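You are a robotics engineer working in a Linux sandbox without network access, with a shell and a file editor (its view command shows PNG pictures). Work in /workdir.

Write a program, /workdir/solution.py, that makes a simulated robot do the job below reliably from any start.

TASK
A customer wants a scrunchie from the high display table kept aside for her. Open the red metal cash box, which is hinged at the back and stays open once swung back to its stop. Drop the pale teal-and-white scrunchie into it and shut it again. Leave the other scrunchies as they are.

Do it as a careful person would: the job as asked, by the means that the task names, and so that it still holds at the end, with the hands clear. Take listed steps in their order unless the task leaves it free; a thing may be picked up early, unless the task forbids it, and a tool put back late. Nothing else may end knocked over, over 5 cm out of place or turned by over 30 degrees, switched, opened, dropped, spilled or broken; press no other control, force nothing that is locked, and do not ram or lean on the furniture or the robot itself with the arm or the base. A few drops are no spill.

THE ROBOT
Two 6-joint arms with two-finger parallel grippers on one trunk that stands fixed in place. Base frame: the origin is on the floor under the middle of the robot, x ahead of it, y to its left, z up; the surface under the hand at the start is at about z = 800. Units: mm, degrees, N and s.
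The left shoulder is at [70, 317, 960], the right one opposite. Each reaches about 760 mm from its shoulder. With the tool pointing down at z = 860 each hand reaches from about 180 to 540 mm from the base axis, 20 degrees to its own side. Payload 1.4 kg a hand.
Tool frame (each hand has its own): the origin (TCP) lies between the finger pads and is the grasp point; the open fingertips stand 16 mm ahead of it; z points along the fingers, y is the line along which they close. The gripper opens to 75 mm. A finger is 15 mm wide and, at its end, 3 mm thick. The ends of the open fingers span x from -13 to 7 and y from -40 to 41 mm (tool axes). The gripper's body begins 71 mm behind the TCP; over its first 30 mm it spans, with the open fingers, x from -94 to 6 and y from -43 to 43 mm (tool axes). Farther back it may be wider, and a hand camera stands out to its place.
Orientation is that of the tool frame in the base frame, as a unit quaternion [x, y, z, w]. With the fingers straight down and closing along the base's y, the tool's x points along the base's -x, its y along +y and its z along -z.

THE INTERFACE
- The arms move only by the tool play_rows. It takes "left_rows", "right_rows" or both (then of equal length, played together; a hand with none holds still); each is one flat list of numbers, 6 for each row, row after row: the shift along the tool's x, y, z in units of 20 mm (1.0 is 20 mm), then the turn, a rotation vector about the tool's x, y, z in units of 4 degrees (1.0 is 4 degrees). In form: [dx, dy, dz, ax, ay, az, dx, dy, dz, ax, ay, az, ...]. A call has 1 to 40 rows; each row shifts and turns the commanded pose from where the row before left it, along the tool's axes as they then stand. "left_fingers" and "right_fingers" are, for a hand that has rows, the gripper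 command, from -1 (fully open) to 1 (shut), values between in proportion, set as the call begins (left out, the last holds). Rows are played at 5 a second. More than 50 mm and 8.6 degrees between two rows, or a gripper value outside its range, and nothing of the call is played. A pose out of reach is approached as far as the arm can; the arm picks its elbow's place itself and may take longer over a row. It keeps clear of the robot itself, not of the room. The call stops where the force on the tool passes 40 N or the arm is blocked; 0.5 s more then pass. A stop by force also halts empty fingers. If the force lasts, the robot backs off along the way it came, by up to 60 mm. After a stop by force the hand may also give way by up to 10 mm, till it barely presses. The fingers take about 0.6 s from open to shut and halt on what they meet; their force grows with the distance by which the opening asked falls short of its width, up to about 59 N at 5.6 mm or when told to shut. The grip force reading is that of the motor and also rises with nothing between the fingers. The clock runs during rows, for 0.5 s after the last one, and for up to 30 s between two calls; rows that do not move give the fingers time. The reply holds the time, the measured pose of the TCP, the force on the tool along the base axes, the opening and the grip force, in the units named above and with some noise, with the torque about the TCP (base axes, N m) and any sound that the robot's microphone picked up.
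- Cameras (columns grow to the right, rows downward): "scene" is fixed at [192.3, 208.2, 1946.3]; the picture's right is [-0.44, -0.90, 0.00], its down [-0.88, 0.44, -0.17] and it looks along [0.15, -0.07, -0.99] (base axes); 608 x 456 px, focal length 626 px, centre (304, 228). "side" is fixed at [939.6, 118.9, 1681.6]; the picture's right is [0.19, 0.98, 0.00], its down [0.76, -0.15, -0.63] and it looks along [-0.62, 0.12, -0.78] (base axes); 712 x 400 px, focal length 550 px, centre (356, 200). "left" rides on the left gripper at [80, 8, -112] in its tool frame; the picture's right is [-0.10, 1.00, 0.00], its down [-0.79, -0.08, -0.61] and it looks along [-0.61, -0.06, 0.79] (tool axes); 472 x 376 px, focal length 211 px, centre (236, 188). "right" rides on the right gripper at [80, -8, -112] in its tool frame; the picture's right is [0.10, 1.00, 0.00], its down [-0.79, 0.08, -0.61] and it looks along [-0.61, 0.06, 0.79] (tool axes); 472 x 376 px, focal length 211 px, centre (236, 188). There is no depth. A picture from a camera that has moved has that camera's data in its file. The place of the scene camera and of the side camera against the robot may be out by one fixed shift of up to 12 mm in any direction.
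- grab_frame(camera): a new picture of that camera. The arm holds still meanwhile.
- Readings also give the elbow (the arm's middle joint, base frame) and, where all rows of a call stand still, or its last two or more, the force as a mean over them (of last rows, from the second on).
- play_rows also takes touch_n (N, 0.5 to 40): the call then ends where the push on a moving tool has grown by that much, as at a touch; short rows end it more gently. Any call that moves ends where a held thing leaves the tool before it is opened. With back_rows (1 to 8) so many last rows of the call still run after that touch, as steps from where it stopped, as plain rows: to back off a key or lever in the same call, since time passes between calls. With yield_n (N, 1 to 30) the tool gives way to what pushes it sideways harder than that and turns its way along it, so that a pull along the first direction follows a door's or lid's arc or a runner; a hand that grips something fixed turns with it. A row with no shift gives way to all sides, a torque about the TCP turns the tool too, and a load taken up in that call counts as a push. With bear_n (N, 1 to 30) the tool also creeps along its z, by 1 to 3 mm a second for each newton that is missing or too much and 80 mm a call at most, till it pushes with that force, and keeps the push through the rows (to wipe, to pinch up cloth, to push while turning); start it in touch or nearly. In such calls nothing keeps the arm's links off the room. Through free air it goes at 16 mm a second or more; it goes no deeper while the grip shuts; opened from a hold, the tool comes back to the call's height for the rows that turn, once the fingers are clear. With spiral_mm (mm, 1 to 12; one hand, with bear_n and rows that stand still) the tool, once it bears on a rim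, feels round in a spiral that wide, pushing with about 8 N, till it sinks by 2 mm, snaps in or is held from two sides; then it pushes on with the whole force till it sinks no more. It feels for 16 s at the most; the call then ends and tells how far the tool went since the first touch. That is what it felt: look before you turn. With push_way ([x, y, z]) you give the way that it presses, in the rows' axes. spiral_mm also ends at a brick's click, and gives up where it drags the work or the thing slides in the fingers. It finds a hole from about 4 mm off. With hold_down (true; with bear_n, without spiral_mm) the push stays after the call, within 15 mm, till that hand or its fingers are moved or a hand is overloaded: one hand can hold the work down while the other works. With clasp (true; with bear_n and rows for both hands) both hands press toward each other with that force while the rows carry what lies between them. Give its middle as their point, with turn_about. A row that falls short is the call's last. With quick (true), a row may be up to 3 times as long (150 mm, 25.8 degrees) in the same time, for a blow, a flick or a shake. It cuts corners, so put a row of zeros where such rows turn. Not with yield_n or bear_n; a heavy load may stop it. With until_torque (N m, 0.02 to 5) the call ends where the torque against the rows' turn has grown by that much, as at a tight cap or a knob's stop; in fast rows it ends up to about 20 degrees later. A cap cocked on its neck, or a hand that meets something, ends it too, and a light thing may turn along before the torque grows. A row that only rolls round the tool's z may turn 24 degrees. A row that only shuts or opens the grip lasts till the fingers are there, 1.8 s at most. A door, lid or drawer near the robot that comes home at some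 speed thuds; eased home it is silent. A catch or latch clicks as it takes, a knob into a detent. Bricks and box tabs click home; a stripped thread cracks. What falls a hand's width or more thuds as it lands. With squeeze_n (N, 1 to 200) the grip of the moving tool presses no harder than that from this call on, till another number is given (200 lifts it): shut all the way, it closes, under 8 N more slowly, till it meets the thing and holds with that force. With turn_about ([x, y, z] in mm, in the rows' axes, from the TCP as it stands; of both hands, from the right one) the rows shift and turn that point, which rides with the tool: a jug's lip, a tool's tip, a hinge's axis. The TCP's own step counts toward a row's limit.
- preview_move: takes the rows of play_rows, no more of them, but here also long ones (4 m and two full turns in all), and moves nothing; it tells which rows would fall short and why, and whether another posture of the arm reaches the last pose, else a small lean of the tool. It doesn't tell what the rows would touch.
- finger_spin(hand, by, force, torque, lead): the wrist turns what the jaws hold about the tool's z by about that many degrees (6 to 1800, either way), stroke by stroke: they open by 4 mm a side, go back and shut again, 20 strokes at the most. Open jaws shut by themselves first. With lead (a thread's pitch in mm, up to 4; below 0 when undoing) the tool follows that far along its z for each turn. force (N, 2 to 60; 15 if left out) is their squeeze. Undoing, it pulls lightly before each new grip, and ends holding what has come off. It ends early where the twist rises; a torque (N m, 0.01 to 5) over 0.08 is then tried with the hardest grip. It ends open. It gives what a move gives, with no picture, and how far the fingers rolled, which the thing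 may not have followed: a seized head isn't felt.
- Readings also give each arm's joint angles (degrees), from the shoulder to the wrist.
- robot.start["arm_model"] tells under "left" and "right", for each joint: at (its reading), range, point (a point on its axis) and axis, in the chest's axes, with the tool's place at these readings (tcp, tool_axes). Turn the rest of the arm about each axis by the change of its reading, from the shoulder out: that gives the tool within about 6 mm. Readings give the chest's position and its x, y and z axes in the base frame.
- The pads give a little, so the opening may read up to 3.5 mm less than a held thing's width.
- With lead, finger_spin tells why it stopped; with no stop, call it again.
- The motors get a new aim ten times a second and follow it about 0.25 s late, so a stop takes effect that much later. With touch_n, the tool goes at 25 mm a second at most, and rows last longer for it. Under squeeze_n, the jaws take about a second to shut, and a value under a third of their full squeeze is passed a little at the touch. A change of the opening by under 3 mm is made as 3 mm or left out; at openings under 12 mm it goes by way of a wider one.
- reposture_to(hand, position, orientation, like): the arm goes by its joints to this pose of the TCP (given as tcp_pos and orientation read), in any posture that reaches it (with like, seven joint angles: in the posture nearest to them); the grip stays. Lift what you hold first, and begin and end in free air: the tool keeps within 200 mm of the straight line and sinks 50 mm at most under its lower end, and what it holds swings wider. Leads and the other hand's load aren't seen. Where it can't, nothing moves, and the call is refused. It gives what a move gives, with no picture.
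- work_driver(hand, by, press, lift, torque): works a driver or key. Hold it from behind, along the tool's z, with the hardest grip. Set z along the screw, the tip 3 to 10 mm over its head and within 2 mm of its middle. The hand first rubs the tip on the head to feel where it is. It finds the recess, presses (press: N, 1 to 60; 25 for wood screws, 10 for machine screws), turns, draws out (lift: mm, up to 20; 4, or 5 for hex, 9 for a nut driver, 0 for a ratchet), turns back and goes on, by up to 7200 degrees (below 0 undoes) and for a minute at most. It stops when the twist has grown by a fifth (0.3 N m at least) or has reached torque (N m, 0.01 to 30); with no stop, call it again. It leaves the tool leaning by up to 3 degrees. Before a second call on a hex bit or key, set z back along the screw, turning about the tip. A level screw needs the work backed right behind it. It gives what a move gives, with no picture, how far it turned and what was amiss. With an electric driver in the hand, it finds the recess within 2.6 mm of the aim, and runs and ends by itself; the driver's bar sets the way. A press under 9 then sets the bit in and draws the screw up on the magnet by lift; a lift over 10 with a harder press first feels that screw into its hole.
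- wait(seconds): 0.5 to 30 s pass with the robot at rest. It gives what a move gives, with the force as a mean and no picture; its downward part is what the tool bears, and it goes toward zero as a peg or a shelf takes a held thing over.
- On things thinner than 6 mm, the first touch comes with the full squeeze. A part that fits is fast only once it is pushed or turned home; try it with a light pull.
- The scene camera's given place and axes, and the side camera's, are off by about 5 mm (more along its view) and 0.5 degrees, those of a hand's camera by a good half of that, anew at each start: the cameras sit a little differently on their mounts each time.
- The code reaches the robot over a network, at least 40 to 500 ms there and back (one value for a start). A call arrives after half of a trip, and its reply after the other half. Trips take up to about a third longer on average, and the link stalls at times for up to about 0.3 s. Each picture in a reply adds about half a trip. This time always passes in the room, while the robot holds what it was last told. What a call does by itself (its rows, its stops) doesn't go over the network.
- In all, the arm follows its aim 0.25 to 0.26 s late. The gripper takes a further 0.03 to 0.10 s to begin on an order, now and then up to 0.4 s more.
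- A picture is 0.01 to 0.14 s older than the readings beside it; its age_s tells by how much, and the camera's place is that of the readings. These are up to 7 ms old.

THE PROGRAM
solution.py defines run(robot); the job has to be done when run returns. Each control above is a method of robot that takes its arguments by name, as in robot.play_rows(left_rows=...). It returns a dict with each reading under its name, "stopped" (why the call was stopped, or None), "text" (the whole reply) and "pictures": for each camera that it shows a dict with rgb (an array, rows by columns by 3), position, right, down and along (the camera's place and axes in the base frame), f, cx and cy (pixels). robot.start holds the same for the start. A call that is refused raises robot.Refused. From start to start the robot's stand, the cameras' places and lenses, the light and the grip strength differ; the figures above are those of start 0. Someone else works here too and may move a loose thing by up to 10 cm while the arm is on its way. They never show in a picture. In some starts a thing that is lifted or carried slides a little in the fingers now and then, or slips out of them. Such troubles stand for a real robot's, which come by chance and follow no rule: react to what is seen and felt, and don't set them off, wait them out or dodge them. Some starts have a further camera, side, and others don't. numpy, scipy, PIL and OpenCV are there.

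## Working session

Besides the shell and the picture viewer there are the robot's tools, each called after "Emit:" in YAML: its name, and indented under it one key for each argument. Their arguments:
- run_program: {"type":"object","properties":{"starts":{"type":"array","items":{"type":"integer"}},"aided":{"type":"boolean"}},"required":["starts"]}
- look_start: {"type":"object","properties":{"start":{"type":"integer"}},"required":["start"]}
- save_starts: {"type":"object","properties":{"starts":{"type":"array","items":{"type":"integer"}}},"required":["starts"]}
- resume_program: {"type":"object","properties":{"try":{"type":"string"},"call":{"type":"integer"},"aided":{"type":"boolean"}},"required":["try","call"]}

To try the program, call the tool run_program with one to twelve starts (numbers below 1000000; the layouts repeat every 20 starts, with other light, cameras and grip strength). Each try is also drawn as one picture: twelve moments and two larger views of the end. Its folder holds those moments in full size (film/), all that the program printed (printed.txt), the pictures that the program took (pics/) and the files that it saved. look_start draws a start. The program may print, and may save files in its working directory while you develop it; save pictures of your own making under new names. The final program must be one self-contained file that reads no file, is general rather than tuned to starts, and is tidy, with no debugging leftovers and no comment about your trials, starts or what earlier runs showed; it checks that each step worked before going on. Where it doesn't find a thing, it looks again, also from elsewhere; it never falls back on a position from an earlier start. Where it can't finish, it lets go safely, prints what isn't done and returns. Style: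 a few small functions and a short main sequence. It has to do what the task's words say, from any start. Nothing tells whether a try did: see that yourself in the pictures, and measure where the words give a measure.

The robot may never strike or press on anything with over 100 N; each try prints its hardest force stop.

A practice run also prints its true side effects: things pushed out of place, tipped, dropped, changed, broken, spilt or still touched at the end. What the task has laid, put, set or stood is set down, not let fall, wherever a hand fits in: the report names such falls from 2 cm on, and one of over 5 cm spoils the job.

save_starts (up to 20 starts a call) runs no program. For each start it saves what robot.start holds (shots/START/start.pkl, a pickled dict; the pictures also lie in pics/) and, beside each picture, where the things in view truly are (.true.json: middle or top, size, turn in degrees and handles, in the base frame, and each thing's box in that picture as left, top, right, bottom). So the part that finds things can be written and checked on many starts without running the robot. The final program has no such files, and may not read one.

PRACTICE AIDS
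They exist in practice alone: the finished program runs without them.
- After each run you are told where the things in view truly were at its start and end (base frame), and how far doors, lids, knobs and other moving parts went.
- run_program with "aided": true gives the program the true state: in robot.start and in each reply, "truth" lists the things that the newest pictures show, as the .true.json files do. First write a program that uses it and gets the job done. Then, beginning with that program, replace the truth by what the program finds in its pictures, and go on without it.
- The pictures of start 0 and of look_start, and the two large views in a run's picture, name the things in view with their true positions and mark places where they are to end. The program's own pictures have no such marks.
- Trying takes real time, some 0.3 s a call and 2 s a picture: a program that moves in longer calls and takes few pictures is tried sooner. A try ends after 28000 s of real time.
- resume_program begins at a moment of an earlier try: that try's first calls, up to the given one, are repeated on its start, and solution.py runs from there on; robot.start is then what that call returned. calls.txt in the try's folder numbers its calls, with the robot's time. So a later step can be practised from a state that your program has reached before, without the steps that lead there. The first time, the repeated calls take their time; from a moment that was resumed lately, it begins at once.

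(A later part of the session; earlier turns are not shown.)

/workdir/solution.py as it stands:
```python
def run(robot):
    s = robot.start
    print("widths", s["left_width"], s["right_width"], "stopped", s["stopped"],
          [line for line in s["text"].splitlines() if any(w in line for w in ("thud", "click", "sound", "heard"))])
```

Emit:
resume_program:
  try: "084_start93"
  call: 74

```text
start 93: the program ran to its end; ended at 138 s after 0 calls; force stops 0; side effects: float box lid was changed; float box lid is still touched; picture: runs/098_start93/film.png
truly, at the start (base frame, mm): scrunchie middle [461.0, 438.0, 971.0], turned -10.0 degrees; cash box middle [422.0, 208.0, 826.0], turned -79.0 degrees; zip pouch middle [467.0, -201.0, 857.0], turned 100.0 degrees; shoe riser middle [479.0, -443.0, 828.0], turned 100.0 degrees; sneaker middle [480.0, -448.0, 904.0], turned 94.0 degrees; scrunchie middle [423.0, 467.0, 943.0], turned -110.0 degrees; scrunchie middle [454.0, 566.0, 943.0], turned -160.0 degrees; quilted handbag middle [449.0, -10.0, 880.0], turned 100.0 degrees; pedestal tray middle [486.0, 498.0, 873.0], turned 100.0 degrees; woven shoulder bag middle [401.0, -24.0, 1072.0], turned 100.0 degrees; scrunchie middle [491.0, 528.0, 971.0], turned -60.0 degrees; sneaker middle [620.0, -436.0, 848.0], turned 92.0 degrees; visor middle [654.0, -157.0, 836.0], turned 96.0 degrees; scrunchie middle [523.0, 434.0, 943.0], turned 100.0 degrees; sweater on a hanger middle [121.0, 907.0, 941.0], turned 86.0 degrees; scrunchie middle [550.0, 530.0, 943.0], turned 150.0 degrees
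truly, at the end (base frame, mm): scrunchie middle [461.0, 438.0, 971.0], turned -10.0 degrees; cash box middle [419.0, 204.0, 827.0], turned -79.0 degrees; cash box lid middle [542.0, 227.0, 937.0], turned to 101.5 degrees (shut 0.0, open 105.0); scrunchie middle [523.0, 434.0, 943.0], turned 100.0 degrees; scrunchie middle [423.0, 467.0, 943.0], turned -110.0 degrees; woven shoulder bag middle [401.0, -24.0, 1072.0], turned 100.0 degrees; quilted handbag middle [450.0, -16.0, 880.0], turned 100.0 degrees; pedestal tray middle [486.0, 498.0, 873.0], turned 100.0 degrees; scrunchie middle [491.0, 528.0, 971.0], turned -60.0 degrees; scrunchie middle [550.0, 530.0, 943.0], turned 150.0 degrees; zip pouch middle [467.0, -201.0, 857.0], turned 100.0 degrees; sunglasses middle [598.0, 454.0, 826.0], turned 82.0 degrees; trucker cap middle [450.0, 12.0, 1292.0], turned 110.0 degrees; scrunchie middle [454.0, 566.0, 943.0], turned -160.0 degrees; sneaker middle [480.0, -448.0, 904.0], turned 94.0 degrees; shoe riser middle [479.0, -443.0, 828.0], turned 100.0 degrees
truly, parts that move: cash box lid turns from 0 (shut) to 105 (open) degrees: -0 at the start, -0 to 101.5 on the way, 101.5 at the end
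widths 69.7 52.0 stopped None []
```

Emit:
resume_program:
  try: "084_start94"
  call: 70

```text
start 94: the program ran to its end; ended at 115 s after 0 calls; force stops 0; side effects: float box lid was changed; float box lid is still touched; picture: runs/099_start94/film.png
truly, at the start (base frame, mm): scrunchie middle [497.0, 473.0, 971.0], turned -10.0 degrees; cash box middle [457.0, 243.0, 826.0], turned -79.0 degrees; shoe riser middle [515.0, -407.0, 828.0], turned 100.0 degrees; sneaker middle [516.0, -412.0, 904.0], turned 94.0 degrees; zip pouch middle [503.0, -165.0, 857.0], turned 100.0 degrees; sneaker middle [656.0, -400.0, 848.0], turned 92.0 degrees; scrunchie middle [458.0, 502.0, 943.0], turned -110.0 degrees; scrunchie middle [489.0, 601.0, 943.0], turned -160.0 degrees; sweater on a hanger middle [156.0, 942.0, 941.0], turned 86.0 degrees; sweater on a hanger middle [111.0, 945.0, 941.0], turned 86.0 degrees; quilted handbag middle [484.0, 25.0, 880.0], turned 100.0 degrees; visor middle [689.0, -121.0, 836.0], turned 96.0 degrees; sweater on a hanger middle [65.0, 949.0, 941.0], turned 86.0 degrees; woven shoulder bag middle [436.0, 11.0, 1072.0], turned 100.0 degrees; pedestal tray middle [521.0, 534.0, 873.0], turned 100.0 degrees; scrunchie middle [526.0, 563.0, 971.0], turned -60.0 degrees
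truly, at the end (base frame, mm): scrunchie middle [497.0, 473.0, 971.0], turned -10.0 degrees; cash box middle [445.0, 246.0, 827.0], turned -78.0 degrees; cash box lid middle [565.0, 273.0, 938.0], turned to 100.0 degrees (shut 0.0, open 105.0); scrunchie middle [558.0, 469.0, 943.0], turned 100.0 degrees; scrunchie middle [458.0, 502.0, 943.0], turned -110.0 degrees; woven shoulder bag middle [436.0, 11.0, 1072.0], turned 100.0 degrees; quilted handbag middle [484.0, 25.0, 880.0], turned 100.0 degrees; pedestal tray middle [521.0, 534.0, 873.0], turned 100.0 degrees; scrunchie middle [526.0, 563.0, 971.0], turned -60.0 degrees; scrunchie middle [585.0, 565.0, 943.0], turned 150.0 degrees; sunglasses middle [633.0, 490.0, 826.0], turned 82.0 degrees; scrunchie middle [489.0, 601.0, 943.0], turned -160.0 degrees; trucker cap middle [485.0, 47.0, 1292.0], turned 110.0 degrees; zip pouch middle [503.0, -165.0, 857.0], turned 100.0 degrees; sneaker middle [516.0, -412.0, 904.0], turned 94.0 degrees; shoe riser middle [515.0, -407.0, 828.0], turned 100.0 degrees
truly, parts that move: cash box lid turns from 0 (shut) to 105 (open) degrees: -0 at the start, -0 to 100 on the way, 100 at the end
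widths 69.9 52.1 stopped None []
```

Emit:
resume_program:
  try: "084_start96"
  call: 70

```text
start 96: the program ran to its end; ended at 99 s after 0 calls; force stops 0; side effects: float box lid was changed; picture: runs/100_start96/film.png
truly, at the start (base frame, mm): scrunchie middle [461.0, 438.0, 971.0], turned -10.0 degrees; cash box middle [422.0, 208.0, 826.0], turned -79.0 degrees; zip pouch middle [467.0, -201.0, 857.0], turned 100.0 degrees; shoe riser middle [479.0, -443.0, 828.0], turned 100.0 degrees; sneaker middle [480.0, -448.0, 904.0], turned 94.0 degrees; scrunchie middle [423.0, 467.0, 943.0], turned -110.0 degrees; scrunchie middle [454.0, 566.0, 943.0], turned -160.0 degrees; quilted handbag middle [449.0, -10.0, 880.0], turned 100.0 degrees; woven shoulder bag middle [401.0, -24.0, 1072.0], turned 100.0 degrees; pedestal tray middle [486.0, 498.0, 873.0], turned 100.0 degrees; scrunchie middle [491.0, 528.0, 971.0], turned -60.0 degrees; sneaker middle [620.0, -436.0, 848.0], turned 92.0 degrees; sweater on a hanger middle [121.0, 907.0, 941.0], turned 86.0 degrees; visor middle [654.0, -157.0, 836.0], turned 96.0 degrees; sweater on a hanger middle [75.0, 910.0, 941.0], turned 86.0 degrees; scrunchie middle [523.0, 434.0, 943.0], turned 100.0 degrees
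truly, at the end (base frame, mm): scrunchie middle [461.0, 438.0, 971.0], turned -10.0 degrees; cash box middle [430.0, 206.0, 827.0], turned -79.0 degrees; cash box lid middle [558.0, 231.0, 934.0], turned to 105.0 degrees (shut 0.0, open 105.0); scrunchie middle [523.0, 434.0, 943.0], turned 100.0 degrees; scrunchie middle [423.0, 467.0, 943.0], turned -110.0 degrees; woven shoulder bag middle [401.0, -24.0, 1072.0], turned 100.0 degrees; quilted handbag middle [449.0, -14.0, 880.0], turned 100.0 degrees; pedestal tray middle [486.0, 498.0, 873.0], turned 100.0 degrees; scrunchie middle [491.0, 528.0, 971.0], turned -60.0 degrees; scrunchie middle [550.0, 530.0, 943.0], turned 150.0 degrees; zip pouch middle [467.0, -201.0, 857.0], turned 100.0 degrees; sunglasses middle [598.0, 454.0, 826.0], turned 82.0 degrees; trucker cap middle [450.0, 12.0, 1292.0], turned 110.0 degrees; sneaker middle [480.0, -448.0, 904.0], turned 94.0 degrees; scrunchie middle [454.0, 566.0, 943.0], turned -160.0 degrees; shoe riser middle [479.0, -443.0, 828.0], turned 100.0 degrees
truly, parts that move: cash box lid turns from 0 (shut) to 105 (open) degrees: -0 at the start, -0 to 105 on the way, 105 at the end
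widths 39.7 51.9 stopped stopped in row 37 (left hand): the held thing left the tool; the commanded pose is now the measured one []
```

Emit:
resume_program:
  try: "084_start475"
  call: 87

```text
start 475: the program ran to its end; ended at 112 s after 0 calls; force stops 0; side effects: float box lid was changed; picture: runs/101_start475/film.png
truly, at the start (base frame, mm): scrunchie middle [736.0, -116.0, 971.0], turned -55.0 degrees; cash box middle [545.0, -251.0, 826.0], turned -124.0 degrees; cash box lid middle [543.0, -250.0, 876.0], turned to -0.0 degrees (shut 0.0, open 105.0); quilted handbag middle [410.0, -425.0, 880.0], turned 55.0 degrees; woven shoulder bag middle [366.0, -400.0, 1072.0], turned 55.0 degrees; zip pouch middle [288.0, -572.0, 857.0], turned 55.0 degrees; scrunchie middle [729.0, -69.0, 943.0], turned -155.0 degrees; scrunchie middle [777.0, -163.0, 943.0], turned 55.0 degrees; sweater on a hanger middle [737.0, 559.0, 941.0], turned 41.0 degrees; pedestal tray middle [796.0, -91.0, 873.0], turned 55.0 degrees; sweater on a hanger middle [767.0, 525.0, 941.0], turned 41.0 degrees; sweater on a hanger middle [797.0, 490.0, 941.0], turned 41.0 degrees; visor middle [451.0, -673.0, 836.0], turned 51.0 degrees
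truly, at the end (base frame, mm): scrunchie middle [736.0, -116.0, 971.0], turned -55.0 degrees; cash box middle [545.0, -241.0, 827.0], turned -120.0 degrees; cash box lid middle [657.0, -307.0, 934.0], turned to 105.0 degrees (shut 0.0, open 105.0); scrunchie middle [777.0, -163.0, 943.0], turned 55.0 degrees; scrunchie middle [729.0, -69.0, 943.0], turned -155.0 degrees; woven shoulder bag middle [366.0, -400.0, 1072.0], turned 55.0 degrees; quilted handbag middle [410.0, -425.0, 880.0], turned 55.0 degrees; pedestal tray middle [796.0, -91.0, 873.0], turned 55.0 degrees; scrunchie middle [820.0, -74.0, 971.0], turned -105.0 degrees; scrunchie middle [864.0, -114.0, 943.0], turned 105.0 degrees; sunglasses middle [844.0, -202.0, 826.0], turned 37.0 degrees; scrunchie middle [821.0, -21.0, 943.0], turned 155.0 degrees; trucker cap middle [426.0, -410.0, 1292.0], turned 65.0 degrees; folded silk scarf middle [688.0, -619.0, 744.0], turned 55.0 degrees
truly, parts that move: cash box lid turns from 0 (shut) to 105 (open) degrees: -0 at the start, -0 to 105 on the way, 105 at the end
widths 51.9 38.2 stopped stopped in row 32 (right hand): the held thing left the tool; the commanded pose is now the measured one []
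```

Emit:
resume_program:
  try: "084_start495"
  call: 52

```text
start 495: the program ran to its end; ended at 60 s after 0 calls; force stops 0; side effects: float box lid was changed; float box lid is still touched; picture: runs/102_start495/film.png
truly, at the start (base frame, mm): scrunchie middle [736.0, -116.0, 971.0], turned -55.0 degrees; cash box middle [545.0, -251.0, 826.0], turned -124.0 degrees; cash box lid middle [543.0, -250.0, 876.0], turned to -0.0 degrees (shut 0.0, open 105.0); quilted handbag middle [410.0, -425.0, 880.0], turned 55.0 degrees; woven shoulder bag middle [366.0, -400.0, 1072.0], turned 55.0 degrees; zip pouch middle [288.0, -572.0, 857.0], turned 55.0 degrees; scrunchie middle [729.0, -69.0, 943.0], turned -155.0 degrees; scrunchie middle [777.0, -163.0, 943.0], turned 55.0 degrees; sweater on a hanger middle [737.0, 559.0, 941.0], turned 41.0 degrees; pedestal tray middle [796.0, -91.0, 873.0], turned 55.0 degrees; sweater on a hanger middle [767.0, 525.0, 941.0], turned 41.0 degrees; sweater on a hanger middle [797.0, 490.0, 941.0], turned 41.0 degrees; visor middle [451.0, -673.0, 836.0], turned 51.0 degrees
truly, at the end (base frame, mm): scrunchie middle [736.0, -116.0, 971.0], turned -55.0 degrees; cash box middle [545.0, -251.0, 827.0], turned -124.0 degrees; cash box lid middle [633.0, -310.0, 943.0], turned to 89.1 degrees (shut 0.0, open 105.0); scrunchie middle [777.0, -163.0, 943.0], turned 55.0 degrees; woven shoulder bag middle [366.0, -400.0, 1072.0], turned 54.0 degrees; scrunchie middle [729.0, -69.0, 943.0], turned -155.0 degrees; quilted handbag middle [410.0, -425.0, 880.0], turned 55.0 degrees; pedestal tray middle [796.0, -91.0, 873.0], turned 55.0 degrees; scrunchie middle [820.0, -74.0, 971.0],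 turned -105.0 degrees; scrunchie middle [864.0, -114.0, 943.0], turned 105.0 degrees; sunglasses middle [844.0, -202.0, 826.0], turned 37.0 degrees; trucker cap middle [426.0, -410.0, 1292.0], turned 65.0 degrees; scrunchie middle [821.0, -21.0, 943.0], turned 155.0 degrees; folded silk scarf middle [688.0, -619.0, 744.0], turned 55.0 degrees
truly, parts that move: cash box lid turns from 0 (shut) to 105 (open) degrees: -0 at the start, -0 to 89.1 on the way, 89.1 at the end
widths 75.0 69.6 stopped None []
```

Emit:
resume_program:
  try: "084_start535"
  call: 70

```text
start 535: the program ran to its end; ended at 95 s after 0 calls; force stops 0; side effects: float box lid was changed; float box lid is still touched; picture: runs/103_start535/film.png
truly, at the start (base frame, mm): scrunchie middle [736.0, -116.0, 971.0], turned -55.0 degrees; cash box middle [545.0, -251.0, 826.0], turned -124.0 degrees; cash box lid middle [543.0, -250.0, 876.0], turned to -0.0 degrees (shut 0.0, open 105.0); quilted handbag middle [410.0, -425.0, 880.0], turned 55.0 degrees; woven shoulder bag middle [366.0, -400.0, 1072.0], turned 55.0 degrees; zip pouch middle [288.0, -572.0, 857.0], turned 55.0 degrees; scrunchie middle [729.0, -69.0, 943.0], turned -155.0 degrees; scrunchie middle [777.0, -163.0, 943.0], turned 55.0 degrees; sweater on a hanger middle [737.0, 559.0, 941.0], turned 41.0 degrees; pedestal tray middle [796.0, -91.0, 873.0], turned 55.0 degrees; sweater on a hanger middle [767.0, 525.0, 941.0], turned 41.0 degrees; sweater on a hanger middle [797.0, 490.0, 941.0], turned 41.0 degrees; visor middle [451.0, -673.0, 836.0], turned 51.0 degrees
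truly, at the end (base frame, mm): scrunchie middle [736.0, -116.0, 971.0], turned -55.0 degrees; cash box middle [550.0, -253.0, 827.0], turned -124.0 degrees; cash box lid middle [635.0, -310.0, 944.0], turned to 86.7 degrees (shut 0.0, open 105.0); scrunchie middle [777.0, -163.0, 943.0], turned 55.0 degrees; woven shoulder bag middle [366.0, -400.0, 1072.0], turned 55.0 degrees; scrunchie middle [729.0, -69.0, 943.0], turned -155.0 degrees; quilted handbag middle [410.0, -425.0, 880.0], turned 55.0 degrees; pedestal tray middle [796.0, -91.0, 873.0], turned 55.0 degrees; scrunchie middle [820.0, -74.0, 971.0], turned -105.0 degrees; scrunchie middle [864.0, -114.0, 943.0], turned 105.0 degrees; sunglasses middle [844.0, -202.0, 826.0], turned 37.0 degrees; trucker cap middle [426.0, -410.0, 1292.0], turned 65.0 degrees; scrunchie middle [821.0, -21.0, 943.0], turned 155.0 degrees; folded silk scarf middle [688.0, -619.0, 744.0], turned 55.0 degrees
truly, parts that move: cash box lid turns from 0 (shut) to 105 (open) degrees: -0 at the start, -0 to 86.7 on the way, 86.7 at the end
widths 52.0 69.7 stopped None []
```

```bash
cd /workdir && cp src/final_v21.py solution.py && cmp solution.py runs/084_start475/solution.py && echo restored
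```

```text
restored
```

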